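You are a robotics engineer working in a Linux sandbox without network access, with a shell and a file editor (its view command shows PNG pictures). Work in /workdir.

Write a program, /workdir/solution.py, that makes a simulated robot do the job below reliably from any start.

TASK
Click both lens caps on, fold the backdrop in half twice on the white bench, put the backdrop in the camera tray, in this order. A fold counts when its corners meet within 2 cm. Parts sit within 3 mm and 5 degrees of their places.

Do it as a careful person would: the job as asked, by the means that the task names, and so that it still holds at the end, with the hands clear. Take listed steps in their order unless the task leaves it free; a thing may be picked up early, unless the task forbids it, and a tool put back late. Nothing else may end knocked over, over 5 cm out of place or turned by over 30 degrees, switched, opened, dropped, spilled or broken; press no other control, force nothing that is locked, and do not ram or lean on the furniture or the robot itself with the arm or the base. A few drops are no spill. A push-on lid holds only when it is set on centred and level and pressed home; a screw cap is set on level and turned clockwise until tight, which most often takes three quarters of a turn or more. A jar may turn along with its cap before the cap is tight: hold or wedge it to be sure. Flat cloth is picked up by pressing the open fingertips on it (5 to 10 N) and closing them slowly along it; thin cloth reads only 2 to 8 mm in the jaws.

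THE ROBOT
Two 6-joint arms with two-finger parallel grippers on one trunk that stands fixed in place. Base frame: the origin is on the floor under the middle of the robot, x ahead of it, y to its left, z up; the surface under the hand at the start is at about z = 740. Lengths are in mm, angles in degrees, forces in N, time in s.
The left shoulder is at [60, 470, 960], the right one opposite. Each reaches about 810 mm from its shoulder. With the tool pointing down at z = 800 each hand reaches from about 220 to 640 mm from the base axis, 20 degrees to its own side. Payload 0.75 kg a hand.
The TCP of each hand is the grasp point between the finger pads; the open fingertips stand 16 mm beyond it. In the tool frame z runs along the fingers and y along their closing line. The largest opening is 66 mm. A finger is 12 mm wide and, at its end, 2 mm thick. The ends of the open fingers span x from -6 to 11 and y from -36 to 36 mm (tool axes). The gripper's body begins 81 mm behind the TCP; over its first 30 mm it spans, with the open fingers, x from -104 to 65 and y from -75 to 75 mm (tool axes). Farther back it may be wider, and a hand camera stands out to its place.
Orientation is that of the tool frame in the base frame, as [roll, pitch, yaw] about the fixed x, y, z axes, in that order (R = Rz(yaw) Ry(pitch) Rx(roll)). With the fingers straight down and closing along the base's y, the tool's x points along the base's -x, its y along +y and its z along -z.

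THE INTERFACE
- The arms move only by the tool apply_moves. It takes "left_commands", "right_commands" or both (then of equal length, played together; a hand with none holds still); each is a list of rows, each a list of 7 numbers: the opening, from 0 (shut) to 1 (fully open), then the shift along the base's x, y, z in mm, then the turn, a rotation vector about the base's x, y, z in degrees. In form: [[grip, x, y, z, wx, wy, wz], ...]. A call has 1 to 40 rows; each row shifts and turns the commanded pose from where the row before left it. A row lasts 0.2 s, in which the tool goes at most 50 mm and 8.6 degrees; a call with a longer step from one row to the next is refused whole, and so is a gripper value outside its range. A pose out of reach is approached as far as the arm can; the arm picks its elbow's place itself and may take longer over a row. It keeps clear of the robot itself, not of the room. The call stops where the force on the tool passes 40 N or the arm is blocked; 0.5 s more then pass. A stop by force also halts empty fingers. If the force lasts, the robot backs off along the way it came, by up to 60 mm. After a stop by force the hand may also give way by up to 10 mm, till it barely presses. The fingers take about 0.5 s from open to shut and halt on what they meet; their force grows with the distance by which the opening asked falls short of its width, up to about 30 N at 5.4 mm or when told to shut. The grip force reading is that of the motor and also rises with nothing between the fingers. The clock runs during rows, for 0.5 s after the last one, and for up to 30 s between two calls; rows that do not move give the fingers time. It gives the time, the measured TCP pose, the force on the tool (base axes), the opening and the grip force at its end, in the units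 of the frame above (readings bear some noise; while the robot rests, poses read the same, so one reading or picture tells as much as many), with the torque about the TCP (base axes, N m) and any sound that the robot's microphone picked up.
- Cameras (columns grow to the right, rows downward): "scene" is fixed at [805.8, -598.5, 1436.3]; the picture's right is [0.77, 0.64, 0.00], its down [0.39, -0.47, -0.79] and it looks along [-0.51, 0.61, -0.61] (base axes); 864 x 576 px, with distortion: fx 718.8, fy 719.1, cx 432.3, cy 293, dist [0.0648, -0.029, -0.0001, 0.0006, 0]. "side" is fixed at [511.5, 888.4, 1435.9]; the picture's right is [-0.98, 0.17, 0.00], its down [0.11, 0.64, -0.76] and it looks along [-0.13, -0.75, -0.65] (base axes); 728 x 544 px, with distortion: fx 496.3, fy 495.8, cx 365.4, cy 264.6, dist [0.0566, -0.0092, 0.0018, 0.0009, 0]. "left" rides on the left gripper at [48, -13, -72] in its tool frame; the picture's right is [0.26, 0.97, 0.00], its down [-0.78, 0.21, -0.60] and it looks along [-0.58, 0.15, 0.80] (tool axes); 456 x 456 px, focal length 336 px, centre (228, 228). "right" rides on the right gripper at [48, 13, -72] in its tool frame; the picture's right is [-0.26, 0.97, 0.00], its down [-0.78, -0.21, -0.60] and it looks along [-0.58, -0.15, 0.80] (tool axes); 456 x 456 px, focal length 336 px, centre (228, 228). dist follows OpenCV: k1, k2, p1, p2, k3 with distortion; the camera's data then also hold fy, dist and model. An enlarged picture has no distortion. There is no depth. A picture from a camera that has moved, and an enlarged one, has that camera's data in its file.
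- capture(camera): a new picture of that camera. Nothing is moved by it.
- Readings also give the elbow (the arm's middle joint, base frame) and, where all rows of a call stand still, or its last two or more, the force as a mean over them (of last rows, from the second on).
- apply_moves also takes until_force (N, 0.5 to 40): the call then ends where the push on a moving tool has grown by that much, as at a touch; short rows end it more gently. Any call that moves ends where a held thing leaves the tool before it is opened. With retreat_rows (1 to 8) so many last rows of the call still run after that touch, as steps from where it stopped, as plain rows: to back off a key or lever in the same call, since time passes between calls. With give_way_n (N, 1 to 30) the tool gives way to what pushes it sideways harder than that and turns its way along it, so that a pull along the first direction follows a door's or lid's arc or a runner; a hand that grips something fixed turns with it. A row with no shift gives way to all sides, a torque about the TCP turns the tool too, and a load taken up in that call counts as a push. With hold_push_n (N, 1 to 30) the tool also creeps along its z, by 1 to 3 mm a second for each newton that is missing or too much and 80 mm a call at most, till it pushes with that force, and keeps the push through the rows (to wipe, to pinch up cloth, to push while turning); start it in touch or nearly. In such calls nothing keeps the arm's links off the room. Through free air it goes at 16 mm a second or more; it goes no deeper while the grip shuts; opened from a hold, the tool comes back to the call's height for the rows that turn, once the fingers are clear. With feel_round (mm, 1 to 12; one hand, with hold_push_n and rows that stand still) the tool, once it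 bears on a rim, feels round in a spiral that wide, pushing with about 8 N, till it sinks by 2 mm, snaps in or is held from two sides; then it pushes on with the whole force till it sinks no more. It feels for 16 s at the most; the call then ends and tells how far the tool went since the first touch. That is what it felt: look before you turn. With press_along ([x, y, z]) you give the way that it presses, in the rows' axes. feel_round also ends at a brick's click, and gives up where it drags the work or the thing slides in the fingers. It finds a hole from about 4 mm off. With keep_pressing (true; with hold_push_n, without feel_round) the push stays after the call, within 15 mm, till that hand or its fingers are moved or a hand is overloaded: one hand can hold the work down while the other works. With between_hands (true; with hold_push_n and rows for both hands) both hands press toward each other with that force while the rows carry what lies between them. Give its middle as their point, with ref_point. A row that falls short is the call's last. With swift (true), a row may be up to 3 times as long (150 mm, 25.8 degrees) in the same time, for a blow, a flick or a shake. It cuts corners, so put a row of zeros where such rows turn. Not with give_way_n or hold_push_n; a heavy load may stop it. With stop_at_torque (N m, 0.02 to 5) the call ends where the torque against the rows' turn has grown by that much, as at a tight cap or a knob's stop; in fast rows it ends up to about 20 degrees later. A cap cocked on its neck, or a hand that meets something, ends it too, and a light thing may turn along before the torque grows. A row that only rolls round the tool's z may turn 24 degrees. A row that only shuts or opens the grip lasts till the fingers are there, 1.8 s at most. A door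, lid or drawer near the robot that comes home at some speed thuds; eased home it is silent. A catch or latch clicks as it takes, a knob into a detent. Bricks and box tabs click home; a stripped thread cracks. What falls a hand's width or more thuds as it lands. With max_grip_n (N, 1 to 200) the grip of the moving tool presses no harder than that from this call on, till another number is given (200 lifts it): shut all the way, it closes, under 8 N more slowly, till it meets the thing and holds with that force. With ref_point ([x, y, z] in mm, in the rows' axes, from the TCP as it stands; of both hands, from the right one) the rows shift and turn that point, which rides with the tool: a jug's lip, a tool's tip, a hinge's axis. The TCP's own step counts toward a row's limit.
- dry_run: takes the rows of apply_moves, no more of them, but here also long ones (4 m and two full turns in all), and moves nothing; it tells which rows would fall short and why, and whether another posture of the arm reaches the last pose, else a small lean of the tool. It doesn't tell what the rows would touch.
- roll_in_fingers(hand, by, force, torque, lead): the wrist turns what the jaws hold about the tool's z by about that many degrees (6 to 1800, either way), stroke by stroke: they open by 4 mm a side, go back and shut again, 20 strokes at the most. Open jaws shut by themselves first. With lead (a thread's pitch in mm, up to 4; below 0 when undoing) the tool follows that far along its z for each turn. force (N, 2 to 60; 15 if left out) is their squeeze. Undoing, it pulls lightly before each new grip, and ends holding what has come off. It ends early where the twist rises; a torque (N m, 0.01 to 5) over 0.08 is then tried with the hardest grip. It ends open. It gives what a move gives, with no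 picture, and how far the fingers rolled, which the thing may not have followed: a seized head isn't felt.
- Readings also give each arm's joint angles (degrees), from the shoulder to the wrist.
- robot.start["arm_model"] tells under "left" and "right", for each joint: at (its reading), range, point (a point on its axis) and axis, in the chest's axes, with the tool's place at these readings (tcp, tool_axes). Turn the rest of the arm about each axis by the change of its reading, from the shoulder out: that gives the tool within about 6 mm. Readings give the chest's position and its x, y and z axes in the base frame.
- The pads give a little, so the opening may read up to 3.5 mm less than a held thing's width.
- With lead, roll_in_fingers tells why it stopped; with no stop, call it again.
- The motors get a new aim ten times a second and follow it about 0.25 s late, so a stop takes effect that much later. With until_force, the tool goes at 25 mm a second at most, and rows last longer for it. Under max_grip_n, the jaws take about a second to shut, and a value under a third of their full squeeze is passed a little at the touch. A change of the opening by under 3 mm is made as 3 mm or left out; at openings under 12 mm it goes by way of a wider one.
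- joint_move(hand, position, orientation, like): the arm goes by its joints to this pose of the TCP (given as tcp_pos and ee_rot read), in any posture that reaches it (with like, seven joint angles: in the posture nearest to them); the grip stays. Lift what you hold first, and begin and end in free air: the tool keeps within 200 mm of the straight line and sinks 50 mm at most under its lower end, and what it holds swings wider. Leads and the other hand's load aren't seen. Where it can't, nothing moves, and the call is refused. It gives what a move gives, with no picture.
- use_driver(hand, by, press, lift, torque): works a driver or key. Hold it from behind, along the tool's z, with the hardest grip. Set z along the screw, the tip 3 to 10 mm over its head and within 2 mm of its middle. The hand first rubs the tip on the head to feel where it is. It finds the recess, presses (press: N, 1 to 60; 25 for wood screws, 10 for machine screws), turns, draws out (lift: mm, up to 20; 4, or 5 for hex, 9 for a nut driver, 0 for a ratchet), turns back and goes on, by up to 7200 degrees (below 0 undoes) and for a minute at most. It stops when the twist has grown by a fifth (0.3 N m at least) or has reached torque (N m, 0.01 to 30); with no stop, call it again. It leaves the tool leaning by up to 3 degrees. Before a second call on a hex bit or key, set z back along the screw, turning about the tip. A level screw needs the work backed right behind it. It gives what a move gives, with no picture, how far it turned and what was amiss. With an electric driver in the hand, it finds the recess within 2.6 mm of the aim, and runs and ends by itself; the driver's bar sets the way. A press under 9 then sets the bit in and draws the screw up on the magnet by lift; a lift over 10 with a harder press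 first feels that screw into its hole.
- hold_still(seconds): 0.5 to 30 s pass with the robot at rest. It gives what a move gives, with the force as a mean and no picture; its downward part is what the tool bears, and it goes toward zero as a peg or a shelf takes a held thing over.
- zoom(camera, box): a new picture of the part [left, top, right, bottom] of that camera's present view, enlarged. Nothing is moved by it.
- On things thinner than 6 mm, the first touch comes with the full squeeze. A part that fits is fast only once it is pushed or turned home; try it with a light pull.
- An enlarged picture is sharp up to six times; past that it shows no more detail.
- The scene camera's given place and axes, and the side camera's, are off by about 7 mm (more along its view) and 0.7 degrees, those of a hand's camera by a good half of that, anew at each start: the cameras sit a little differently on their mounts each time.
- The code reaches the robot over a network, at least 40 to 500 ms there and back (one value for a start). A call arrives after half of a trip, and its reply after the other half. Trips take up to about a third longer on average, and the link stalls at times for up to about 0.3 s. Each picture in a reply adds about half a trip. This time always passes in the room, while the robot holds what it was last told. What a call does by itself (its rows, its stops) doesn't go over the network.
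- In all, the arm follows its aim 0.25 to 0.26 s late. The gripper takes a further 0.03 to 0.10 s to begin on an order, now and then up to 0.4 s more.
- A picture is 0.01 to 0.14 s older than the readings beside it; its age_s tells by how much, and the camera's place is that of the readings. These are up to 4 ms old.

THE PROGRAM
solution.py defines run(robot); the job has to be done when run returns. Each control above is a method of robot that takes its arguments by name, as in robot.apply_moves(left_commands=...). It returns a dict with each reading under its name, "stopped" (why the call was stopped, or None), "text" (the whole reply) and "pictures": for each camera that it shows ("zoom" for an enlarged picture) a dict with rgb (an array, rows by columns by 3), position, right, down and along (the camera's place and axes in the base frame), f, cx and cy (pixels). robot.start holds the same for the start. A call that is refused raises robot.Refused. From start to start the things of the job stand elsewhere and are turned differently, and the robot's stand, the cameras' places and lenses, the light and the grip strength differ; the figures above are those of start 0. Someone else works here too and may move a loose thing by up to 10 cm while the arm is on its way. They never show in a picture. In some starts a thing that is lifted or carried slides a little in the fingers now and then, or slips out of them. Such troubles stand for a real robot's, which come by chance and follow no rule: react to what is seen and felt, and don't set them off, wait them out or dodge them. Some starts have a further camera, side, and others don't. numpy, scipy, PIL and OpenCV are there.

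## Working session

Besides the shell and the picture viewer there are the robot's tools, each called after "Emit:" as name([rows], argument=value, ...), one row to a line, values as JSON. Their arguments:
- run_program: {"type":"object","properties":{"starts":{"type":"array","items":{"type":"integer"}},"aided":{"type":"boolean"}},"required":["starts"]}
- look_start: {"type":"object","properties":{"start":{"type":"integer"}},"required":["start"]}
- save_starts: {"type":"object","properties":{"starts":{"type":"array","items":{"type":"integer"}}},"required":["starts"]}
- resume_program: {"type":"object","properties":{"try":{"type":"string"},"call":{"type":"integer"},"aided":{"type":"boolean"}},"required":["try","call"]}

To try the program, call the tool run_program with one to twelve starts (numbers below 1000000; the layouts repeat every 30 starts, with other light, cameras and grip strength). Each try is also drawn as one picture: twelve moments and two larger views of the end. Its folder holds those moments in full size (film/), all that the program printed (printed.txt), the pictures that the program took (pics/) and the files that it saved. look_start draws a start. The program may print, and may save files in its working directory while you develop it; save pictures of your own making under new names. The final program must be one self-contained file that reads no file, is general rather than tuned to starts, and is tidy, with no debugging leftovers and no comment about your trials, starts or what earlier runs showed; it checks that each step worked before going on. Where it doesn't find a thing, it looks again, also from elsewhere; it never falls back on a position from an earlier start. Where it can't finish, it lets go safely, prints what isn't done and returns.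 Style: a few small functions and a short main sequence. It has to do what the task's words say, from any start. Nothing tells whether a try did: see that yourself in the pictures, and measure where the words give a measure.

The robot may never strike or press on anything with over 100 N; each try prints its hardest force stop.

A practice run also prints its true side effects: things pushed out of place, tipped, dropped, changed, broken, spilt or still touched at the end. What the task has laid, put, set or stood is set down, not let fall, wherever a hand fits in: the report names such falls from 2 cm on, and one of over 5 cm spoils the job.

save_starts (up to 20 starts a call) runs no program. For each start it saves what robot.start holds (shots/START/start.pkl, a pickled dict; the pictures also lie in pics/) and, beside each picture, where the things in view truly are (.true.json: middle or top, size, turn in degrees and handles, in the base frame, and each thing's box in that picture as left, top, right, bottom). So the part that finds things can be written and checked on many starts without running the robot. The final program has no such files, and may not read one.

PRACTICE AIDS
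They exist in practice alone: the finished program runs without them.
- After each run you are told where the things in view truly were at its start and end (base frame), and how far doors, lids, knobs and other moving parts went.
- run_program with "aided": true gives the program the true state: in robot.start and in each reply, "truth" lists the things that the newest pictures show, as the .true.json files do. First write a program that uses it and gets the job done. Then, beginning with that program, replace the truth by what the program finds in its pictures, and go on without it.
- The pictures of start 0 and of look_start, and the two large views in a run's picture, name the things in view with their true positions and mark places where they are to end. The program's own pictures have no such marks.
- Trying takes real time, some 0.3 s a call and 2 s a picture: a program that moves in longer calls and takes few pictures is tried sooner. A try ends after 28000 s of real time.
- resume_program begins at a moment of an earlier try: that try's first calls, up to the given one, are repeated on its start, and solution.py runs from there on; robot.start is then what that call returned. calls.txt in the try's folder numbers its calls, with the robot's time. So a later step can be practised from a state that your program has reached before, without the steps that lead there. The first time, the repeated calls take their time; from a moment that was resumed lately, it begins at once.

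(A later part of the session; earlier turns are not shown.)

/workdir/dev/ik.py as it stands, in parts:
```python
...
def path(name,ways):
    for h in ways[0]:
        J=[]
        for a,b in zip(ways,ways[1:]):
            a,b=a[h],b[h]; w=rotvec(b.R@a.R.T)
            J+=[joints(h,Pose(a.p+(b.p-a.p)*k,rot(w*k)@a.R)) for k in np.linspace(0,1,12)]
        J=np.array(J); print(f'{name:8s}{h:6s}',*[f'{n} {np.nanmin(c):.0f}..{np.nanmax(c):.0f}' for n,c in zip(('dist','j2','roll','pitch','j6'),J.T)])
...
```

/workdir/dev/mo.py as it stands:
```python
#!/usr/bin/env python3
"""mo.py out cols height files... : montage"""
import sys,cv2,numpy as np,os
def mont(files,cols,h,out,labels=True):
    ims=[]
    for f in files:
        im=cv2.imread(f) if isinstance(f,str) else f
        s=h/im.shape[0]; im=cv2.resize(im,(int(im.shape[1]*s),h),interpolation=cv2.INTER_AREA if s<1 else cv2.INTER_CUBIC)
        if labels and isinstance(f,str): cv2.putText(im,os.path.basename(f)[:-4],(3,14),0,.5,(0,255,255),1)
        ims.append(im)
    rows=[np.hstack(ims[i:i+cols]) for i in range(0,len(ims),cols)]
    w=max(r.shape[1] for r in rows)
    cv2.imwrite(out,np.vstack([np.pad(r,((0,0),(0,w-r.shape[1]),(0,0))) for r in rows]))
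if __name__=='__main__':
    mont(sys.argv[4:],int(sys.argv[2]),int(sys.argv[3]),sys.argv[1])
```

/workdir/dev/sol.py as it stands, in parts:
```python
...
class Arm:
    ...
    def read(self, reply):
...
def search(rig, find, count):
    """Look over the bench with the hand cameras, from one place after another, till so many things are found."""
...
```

```bash
cd /workdir && sed -n 128,172p runs/098_start186/calls.txt | cut -c1-90 | tr '\n' ';'; echo; ls runs/098_start186/pics | grep png | tail -24 | tr '\n' ' '; echo; ls runs/098_start180/pics | grep png | tail -18 | tr '\n' ' '; echo;  ls runs/098_start183/pics | grep png | tail -18 | tr '\n' ' '; echo; cat dev/wrap.py | head -120
```

```text
128 170.4 s zoom;129 170.8 s zoom;130 171.1 s zoom;131 171.4 s zoom;132 173.4 s apply_moves;133 175.2 s apply_moves;134 176.9 s apply_moves;135 178.6 s apply_moves;136 180.2 s apply_moves;137 181.5 s apply_moves;138 181.7 s zoom;139 182.0 s zoom;140 184.2 s apply_moves;141 185.8 s apply_moves;142 187.1 s apply_moves;143 188.2 s apply_moves;144 189.7 s apply_moves;145 191.6 s apply_moves;146 193.3 s apply_moves;147 195.4 s apply_moves;148 196.3 s apply_moves;149 196.5 s zoom;150 196.8 s zoom;151 197.2 s zoom;152 197.4 s zoom;153 198.7 s apply_moves;154 199.6 s apply_moves;155 199.8 s zoom;156 200.1 s zoom;157 200.4 s zoom;158 200.7 s zoom;159 201.9 s apply_moves;160 202.8 s apply_moves;161 203.1 s zoom;162 203.3 s zoom;163 204.6 s apply_moves;164 205.5 s apply_moves;165 205.7 s zoom;166 206.0 s zoom;167 206.3 s zoom;168 206.6 s zoom;169 208.3 s apply_moves;170 210.8 s apply_moves;171 214.0 s joint_move;172 216.1 s apply_moves;
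151_zoom.png 152_zoom.png 153_zoom.png 154_zoom.png 162_zoom.png 163_zoom.png 175_zoom.png 176_zoom.png 177_zoom.png 178_zoom.png 181_zoom.png 182_zoom.png 183_zoom.png 184_zoom.png 187_zoom.png 188_zoom.png 191_zoom.png 192_zoom.png 193_zoom.png 194_zoom.png 200_zoom.png 202_zoom.png 205_zoom.png 230_zoom.png 
165_zoom.png 166_zoom.png 167_zoom.png 168_zoom.png 170_zoom.png 171_zoom.png 172_zoom.png 173_zoom.png 175_zoom.png 176_zoom.png 177_zoom.png 178_zoom.png 179_zoom.png 180_zoom.png 186_zoom.png 188_zoom.png 191_zoom.png 216_zoom.png 
209_zoom.png 210_zoom.png 211_zoom.png 212_zoom.png 215_zoom.png 216_zoom.png 217_zoom.png 218_zoom.png 222_zoom.png 223_zoom.png 224_zoom.png 225_zoom.png 226_zoom.png 227_zoom.png 232_zoom.png 235_zoom.png 237_zoom.png 262_zoom.png 
import sol, pickle, os
from sol import *
np.set_printoptions(precision=1,suppress=True,linewidth=220)
V={}; G={}
_f=None
def log(*a):
    global _f
    if _f is None: _f=open('log.txt','a')
    print(*a,file=_f,flush=True)
def last(rig): return getattr(rig,'reply',rig.robot.start)
def show(rig,tag,hs=HANDS):
    r=last(rig)
    for h in hs:
        a=rig.arms[h]; p=rig.pose(h)
        log(f"{r['t']:6.1f} {tag:9s} {h[0]} p{p.p} lag{a.tcp.p-a.aim.p} F{a.force} w{a.width}", *[l[:150] for l in r['text'].split('\n') if not l.startswith(('t:','left_','right_','chest','left joints','right joints','stops so'))])
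def truth(rig,name): return [t for t in last(rig).get('truth',[]) if t['name']==name]
def T(rig):
    for th in truth(rig,'backdrop'): return np.array(th['own_corners'])
def rp(rig,tag,th=-6):
    c=T(rig)
    if c is not None: log('REP',tag,int(max(norm(a-b) for a in c for b in c).round()),((c-(c[1]+c[2])/2)@rot(th*UP))[:,:2].round().astype(int).tolist(),'at',c[2].astype(int).tolist())
def img(v): return np.ascontiguousarray((np.clip(v.rgb,0,1.15)[...,::-1]*220).astype(np.uint8))
_n=[0]
def save(name,v,pts=()):
    im=img(v); _n[0]+=1
    for p in pts: cv2.drawMarker(im,tuple(int(round(x)) for x in np.clip(p if len(p)==2 else v.project(p),-999,9999)),(255,0,255),0,12)
    cv2.imwrite(f'p{_n[0]:02d}_{name}.png',im)
def snap(rig,tag,at_=(450,30,760),rad=300,cams=('scene',)):
    for c in cams:
        if not hasattr(rig,'whole'): rig.whole={}
        if c not in rig.whole: rig.errors.setdefault(c,np.zeros(12)); rig.whole[c]=rig.view(c)
        save(tag,rig.view(c,rig.box(rig.whole[c],np.array(at_,float),rad)))
class Count:
    def __init__(s,robot,n=0): s._r=robot; s.n=n; s.start=robot.start; s.Refused=robot.Refused
    def __getattr__(s,k):
        f=getattr(s._r,k)
        def g(**kw):
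            s.n+=1; r=f(**kw)
            extra=[l[:130] for l in r['text'].split('\n') if r.get('stopped') and 'stop' in l and not l.startswith('stops so') or 'out of reach' in l or 'heard' in l]
            if extra or r.get('stopped'): log(f"EVENT call {s.n} t {r.get('t')}", r.get('stopped'), *extra)
            return r
        return g
def start_no(): return int(os.getcwd().split('start')[-1].split('_')[0])
def check(name,rig,*extra):
    d={k:v for k,v in rig.__dict__.items() if k not in('robot',)}
    pickle.dump((rig.robot.n,d,extra),open(name+'.pkl','wb')); log('CHECK',name,rig.robot.n,'t',last(rig)['t'])
def restore(robot,path):
    n,d,extra=pickle.load(open('/workdir/runs/'+path+'.pkl','rb')); rig=Rig.__new__(Rig); rig.__dict__.update(d); rig.robot=Count(robot,n); G['rig']=rig; return (rig,)+tuple(extra)
def after(name):
    def deco(hook):
        f=getattr(sol,name)
        def g(*a,**k):
            r=f(*a,**k); hook(r,*a,**k); return r
        setattr(sol,name,g); return hook
    return deco
@after('adjust')
def _(r,sights,tips,marks): log('ADJ',{c:sum(v.camera==c for v,_,_ in sights) for c in CAMERAS},'gap med/max',np.median(r[2]).round(1),r[2].max().round(1))
@after('cloth_corners')
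def _(r,rig):
    c=T(rig); log('FOUR',sides(r).round(), '' if c is None else (np.array([x.p for x in r])-c)[:,:2].round().astype(int).tolist())
@after('outline_near')
def _(r,view,*a): G['view']=view
@after('follow_corner')
def _(r,rig,under,axes):
    c=T(rig); log('FOLLOW',((r-under)@axes)[:2].round(),'' if c is None else ((c[2]-r)@axes)[:2].round())
@after('pinch_middle')
def _(r,rig,*a): log('PINCH',r,[rig.arms[h].width for h in HANDS])
@after('pick_cap')
def _(r,rig,hand,lenses): log('PICK',r is not None,rig.arms[hand].width)
@after('press_cap')
def _(r,rig,*a): log('PRESS',r)
@after('match_corners')
def _(r,rig,*a): rp(rig,'matched'); show(rig,'matched',['left'])
@after('fold_first')
def _(r,rig,*a):
    c=T(rig)
    if c is not None: log('PAIR',(c[0]-c[3])[:2],(c[1]-c[2])[:2])
@after('fold_second')
def _(r,rig,*a): rp(rig,'folded'); snap(rig,'folded',(480,-70,745),170)
@after('stroke')
def _(r,rig,*a): rp(rig,'stroked')
@after('touch')
def _(r,rig,goals,*a): show(rig,'touch',list(goals))
@after('find_tray')
def _(r,view,f): log('TRAY',r and (r.p[:2],r.out[:2]))
@after('packet_corners')
def _(r,rig): save('packet',r[1],[c.p for c in r[0]]); log('PACKET',sides(r[0]).round())
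@after('scoop')
def _(r,rig): rp(rig,'scooped'); log('W',rig.arms['left'].width,'aside',round(r))
@after('draw_into')
def _(r,rig,*a): rp(rig,'end',0); snap(rig,'end',(465,405,750),170)
@after('is_packet')
def _(r,c): log('ISPACKET',r,sides(c).round())
@after('locate_tray')
def _(r,rig): save('tray',r[1])
@after('locate_lenses')
def _(r,rig): log('LENSES',r[0],np.array(r[1]).round(1).tolist())
def caps(rig): return [t['centre']+[t.get('tilt')] for t in truth(rig,'lens cap')]
@after('pick_cap')
def _(r,rig,*a): log('CAPS',caps(rig),'t',last(rig)['t'])
def full(robot,rig=None,first=0):
    rig=G['rig']=rig or Rig(Count(robot))
    names=['cal','capped','page','stowed']
    for n,(step,name) in enumerate(STEPS):
        if n<first: continue
        try: step(rig)
        except (Trouble,robot.Refused) as e:
            log('TROUBLE',name,e); snap(rig,'trouble'); sol.let_go(rig); return
        check(names[n],rig)
        if n==1: log('CAPS',caps(rig)); snap(rig,'capped',(480,-250,780),170)
    log('DONE')
@after('smooth')
def _(r,rig): check('flat',rig,r)
@after('fold_first')
def _(r,rig,*a): check('lay1',rig)
@after('overhang')
def _(r,rig,under,axes):
    c=T(rig); save('over',G['view'],[under,under+axes@r]); a=rig.arms['left']
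    log('OVER',r[:2].round(),'' if c is None else ((c-c[2])@axes)[[0,3,1],:2].round().astype(int).tolist(),'hand',((rig.pose('left').p-under)@axes).round())
@after('fold_first')
```

```bash
cd /workdir && a=runs/098_start186/pics; b=runs/098_start180/pics; c=runs/098_start183/pics; d=runs/098_start178/pics; ls $d | grep png | tail -20 | tr '\n' ' '; python3 dev/mo.py m.png 5 300 $a/163_zoom.png $a/178_zoom.png $a/182_zoom.png $a/188_zoom.png $a/194_zoom.png  $b/156_zoom.png $b/168_zoom.png $b/171_zoom.png $b/176_zoom.png $b/180_zoom.png $c/200_zoom.png $c/212_zoom.png $c/216_zoom.png $c/223_zoom.png $c/227_zoom.png 2>&1 | tail -2; ls $b | grep png | sed -n 60,100p | tr '\n' ' '; ls $c | grep png | tail -26 | tr '\n' ' '
```

```text
150_zoom.png 151_zoom.png 163_zoom.png 164_zoom.png 165_zoom.png 166_zoom.png 168_zoom.png 169_zoom.png 170_zoom.png 171_zoom.png 173_zoom.png 174_zoom.png 175_zoom.png 176_zoom.png 177_zoom.png 178_zoom.png 184_zoom.png 186_zoom.png 188_zoom.png 213_zoom.png         ^^^^^^^^
AttributeError: 'NoneType' object has no attribute 'shape'
173_zoom.png 175_zoom.png 176_zoom.png 177_zoom.png 178_zoom.png 179_zoom.png 180_zoom.png 186_zoom.png 188_zoom.png 191_zoom.png 216_zoom.png 165_zoom.png 166_zoom.png 186_zoom.png 187_zoom.png 188_zoom.png 189_zoom.png 197_zoom.png 198_zoom.png 209_zoom.png 210_zoom.png 211_zoom.png 212_zoom.png 215_zoom.png 216_zoom.png 217_zoom.png 218_zoom.png 222_zoom.png 223_zoom.png 224_zoom.png 225_zoom.png 226_zoom.png 227_zoom.png 232_zoom.png 235_zoom.png 237_zoom.png 262_zoom.png 
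```

```bash
cd /workdir && a=runs/098_start186/pics; b=runs/098_start180/pics; c=runs/098_start183/pics; d=runs/098_start178/pics; python3 dev/mo.py m.png 5 300 $a/163_zoom.png $a/178_zoom.png $a/182_zoom.png $a/188_zoom.png $a/194_zoom.png  $b/153_zoom.png $b/168_zoom.png $b/171_zoom.png $b/176_zoom.png $b/180_zoom.png $c/198_zoom.png $c/212_zoom.png $c/216_zoom.png $c/223_zoom.png $c/227_zoom.png $d/151_zoom.png $d/166_zoom.png $d/169_zoom.png $d/174_zoom.png $d/178_zoom.png 2>&1 | tail -2
```

```text
(no output)
```

View /workdir/m.png

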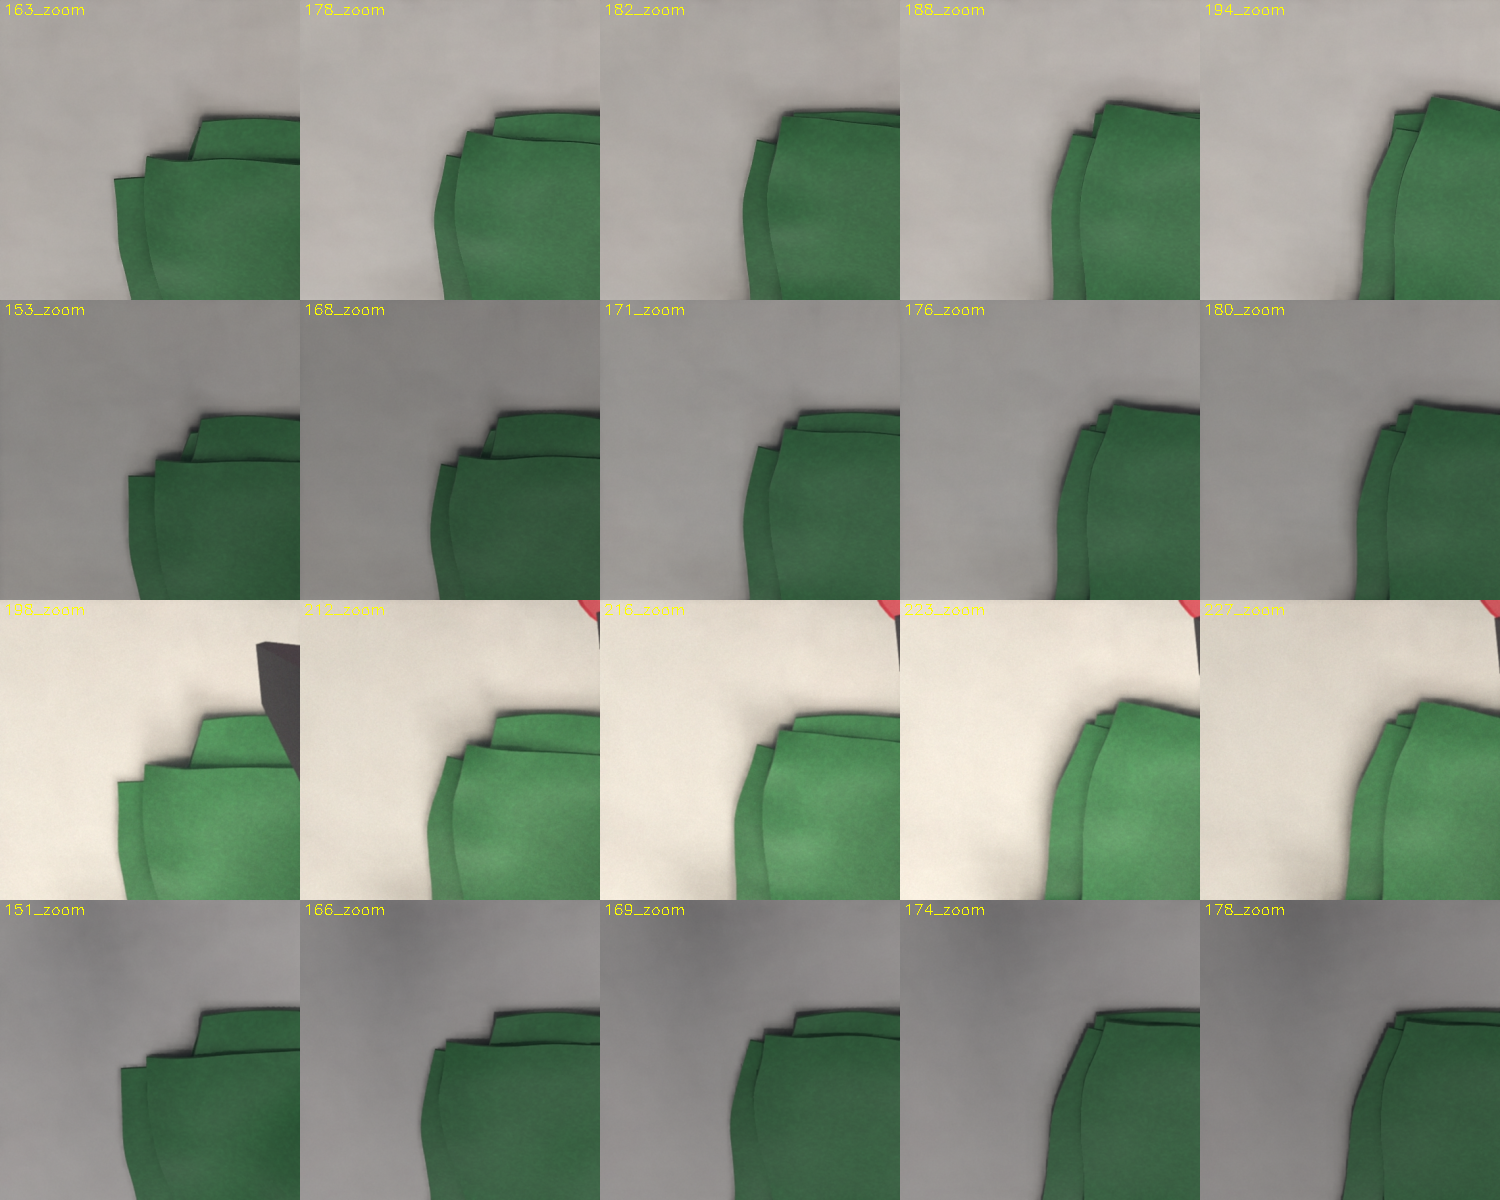

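```bash
cd /workdir && python3 - <<'E'
import glob,re,ast,numpy as np,os
rows=[]
for d in sorted(glob.glob('runs/06[4-9]_start*')):
    f=d+'/log.txt'
    if not os.path.exists(f): continue
    L=open(f).read().split('\n')
    pair=[l for l in L if l.startswith('PAIR')]
    over=[l for l in L if l.startswith('OVER')]
    fold=[l for l in L if l.startswith('REP folded')]
    if not(pair and over and fold): continue
    g=[]
    for o in over:
        m=re.search(r'(\[\[.*\]\])',o)
        if m:
            a=np.array(ast.literal_eval(m.group(1))); g.append(tuple(int(x) for x in a[1]-a[0]))
    a=np.array(ast.literal_eval(re.search(r'(\[\[.*\]\])',fold[-1]).group(1)))
    p=re.findall(r'-?\d+\.?\d*',pair[-1])
    print(d[5:], 'pair',p[:2], g[0], g[1], g[-1] if g else '', 'final', (a[3]-a[0]).tolist(), 'spread', fold[-1].split()[2])
E
stat -c '%y %n' runs/097*/calls.txt runs/098_start*/calls.txt | cut -c12-19,36- | tr '\n' ' '
```

```text
064_start101 pair ['-2.', '5.'] (10, 4) (5, 4) (8, 4) final [7, 4] spread 9
064_start102 pair ['-2.', '5.'] (11, 7) (6, 5) (7, 6) final [7, 5] spread 9
064_start103 pair ['-4.', '7.'] (8, 6) (5, 6) (7, 6) final [7, 6] spread 9
064_start104 pair ['-3.', '4.'] (13, 10) (8, 10) (11, 9) final [11, 9] spread 15
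064_start105 pair ['-2.', '5.'] (13, 11) (10, 10) (13, 11) final [13, 10] spread 17
064_start106 pair ['0.', '6.'] (14, 12) (10, 8) (13, 11) final [13, 11] spread 17
064_start107 pair ['-3.', '7.'] (9, 9) (5, 5) (7, 4) final [7, 5] spread 13
064_start108 pair ['-6.', '6.'] (8, 5) (5, 6) (5, 6) final [6, 4] spread 14
064_start109 pair ['-5.', '7.'] (10, 10) (5, 6) (8, 6) final [7, 7] spread 10
064_start110 pair ['-3.', '6.'] (11, 8) (7, 7) (7, 6) final [6, 4] spread 13
064_start111 pair ['-2.', '5.'] (14, 9) (9, 7) (12, 6) final [11, 7] spread 14
064_start112 pair ['-3.', '6.'] (11, 8) (3, 4) (5, 3) final [4, 3] spread 8
066_start105 pair ['-2.', '5.'] (13, 10) (8, 9) (9, 8) final [15, 12] spread 19
066_start114 pair ['0.', '5.'] (12, 12) (7, 8) (7, 9) final [11, 7] spread 13
066_start117 pair ['-1.', '6.'] (10, 6) (4, 3) (5, 2) final [5, 4] spread 7
066_start121 pair ['-5.', '5.'] (7, 5) (5, 3) (5, 3) final [5, 3] spread 12
066_start125 pair ['-5.', '4.'] (11, 5) (7, 5) (7, 5) final [9, 4] spread 15
066_start126 pair ['-2.', '6.'] (11, 6) (6, 6) (6, 6) final [7, 5] spread 9
066_start127 pair ['-4.', '7.'] (8, 6) (5, 7) (7, 6) final [6, 6] spread 9
066_start128 pair ['-1.', '5.'] (8, 6) (6, 7) (6, 7) final [7, 6] spread 9
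066_start129 pair ['-1.', '5.'] (6, 4) (4, 5) (5, 5) final [5, 4] spread 7
066_start130 pair ['-38.', '23.'] (42, 29) (50, 30) (53, 29) final [52, 19] spread 64
066_start131 pair ['-2.', '5.'] (9, 6) (5, 6) (8, 7) final [7, 6] spread 11
066_start75 pair ['-2.', '4.'] (12, 4) (9, 3) (11, 7) final [12, 8] spread 17
067_start130 pair ['-3.', '4.'] (10, 9) (4, 5) (4, 4) final [4, 4] spread 7
067_start132 pair ['-3.', '6.'] (11, 8) (5, 4) (5, 4) final [7, 4] spread 13
067_start133 pair ['-3.', '5.'] (12, 10) (7, 7) (7, 7) final [9, 6] spread 10
067_start134 pair ['-2.', '5.'] (14, 14) (8, 11) (8, 11) final [10, 11] spread 15
067_start135 pair ['-4.', '6.'] (14, 11) (7, 11) (7, 11) final [9, 11] spread 28
067_start136 pair ['0.', '7.'] (13, 12) (4, 7) (6, 7) final [8, 8] spread 12
067_start137 pair ['-4.', '4.'] (4, 7) (7, 8) (7, 8) final [7, 6] spread 10
067_start138 pair ['-3.', '5.'] (13, 9) (5, 5) (6, 5) final [7, 5] spread 13
067_start140 pair ['-2.', '6.'] (5, 5) (5, 7) (4, 7) final [7, 4] spread 15
068_start114 pair ['-6.', '4.'] (8, 2) (5, 3) (7, 2) final [7, 2] spread 9
068_start134 pair ['-2.', '6.'] (15, 13) (12, 12) (17, 14) final [16, 12] spread 21
068_start135 pair ['-4.', '6.'] (10, 7) (3, 3) (4, 3) final [5, 4] spread 7
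068_start141 pair ['-1.', '7.'] (12, 15) (9, 14) (13, 15) final [12, 14] spread 20
068_start142 pair ['-6.', '7.'] (14, 10) (8, 7) (11, 7) final [10, 7] spread 13
068_start143 pair ['-2.', '5.'] (15, 12) (9, 12) (12, 14) final [13, 14] spread 19
068_start144 pair ['-5.', '4.'] (6, 4) (3, 5) (5, 3) final [5, 4] spread 6
068_start145 pair ['-3.', '5.'] (8, 11) (6, 9) (7, 9) final [6, 8] spread 13
068_start146 pair ['-1.', '5.'] (10, 5) (6, 7) (7, 5) final [7, 5] spread 12
068_start147 pair ['-5.', '5.'] (10, 10) (7, 9) (9, 9) final [9, 8] spread 12
068_start148 pair ['-4.', '6.'] (11, 6) (10, 9) (10, 7) final [9, 7] spread 17
068_start75 pair ['-2.', '5.'] (13, 12) (9, 10) (11, 9) final [11, 9] spread 14
069_start134 pair ['-2.', '6.'] (14, 8) (6, 3) (6, 3) final [6, 4] spread 8
069_start135 pair ['-2.', '6.'] (11, 15) (6, 14) (12, 17) final [11, 17] spread 40
069_start141 pair ['-3.', '5.'] (14, 5) (6, 6) (7, 5) final [9, 5] spread 10
069_start143 pair ['-4.', '5.'] (16, 13) (10, 12) (15, 14) final [14, 12] spread 18
069_start144 pair ['-3.', '5.'] (9, 9) (6, 7) (8, 7) final [9, 7] spread 11
069_start148 pair ['-6.', '5.'] (12, 7) (4, 5) (6, 3) final [7, 4] spread 8
069_start149 pair ['-2.', '5.'] (11, 10) (7, 9) (10, 10) final [10, 10] spread 14
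069_start150 pair ['-3.', '5.'] (10, 6) (6, 5) (7, 5) final [7, 5] spread 9
069_start151 pair ['-4.', '5.'] (14, 6) (5, 6) (7, 7) final [6, 6] spread 18
069_start152 pair ['-4.', '4.'] (12, 12) (6, 13) (9, 14) final [10, 14] spread 37
069_start153 pair ['-3.', '6.'] (10, 9) (6, 8) (8, 7) final [6, 6] spread 9
069_start75 pair ['-2.', '4.'] (16, 10) (11, 10) (13, 12) final [13, 9] spread 16
00:00:00 runs/097_start135/calls.txt 00:00:00 runs/098_start178/calls.txt 00:00:00 runs/098_start179/calls.txt 00:00:00 runs/098_start180/calls.txt 00:00:00 runs/098_start181/calls.txt 00:00:00 runs/098_start182/calls.txt 00:00:00 runs/098_start183/calls.txt 00:00:00 runs/098_start184/calls.txt 00:00:00 runs/098_start185/calls.txt 00:00:00 runs/098_start186/calls.txt 00:00:00 runs/098_start187/calls.txt 00:00:00 runs/098_start188/calls.txt 00:00:00 runs/098_start189/calls.txt 
```

```bash
cd /workdir && cmp solution.py runs/098_start189/solution.py && echo "identical to the tested version" && python3 -m py_compile solution.py && grep -n "^import\|^from\|open(\|pickle\|truth\|imwrite\|print(" solution.py; sed -n 1,14p solution.py
```

```text
identical to the tested version
5:from collections import namedtuple
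6:from dataclasses import dataclass, replace
8:import cv2
9:import numpy as np
10:from scipy import ndimage
11:from scipy.optimize import least_squares
12:from scipy.spatial.transform import Rotation
788:        print("The lowest corner lies tucked under, over 2 cm from the one above it; going on, as carrying may draw it out.")
922:            print(f"Stopped: {trouble}. Not done: {', '.join(name for _, name in STEPS[number:])}.")
925:    print("The lens caps are on, and the backdrop lies folded in the camera tray.")
"""Cap the stereo camera's lenses, fold the backdrop twice and lay it in the camera tray.

Lengths are in mm, angles in degrees. A pose is (place of the fingertips, tool axes).
"""
from collections import namedtuple
from dataclasses import dataclass, replace

import cv2
import numpy as np
from scipy import ndimage
from scipy.optimize import least_squares
from scipy.spatial.transform import Rotation

HANDS = ("left", "right")
```

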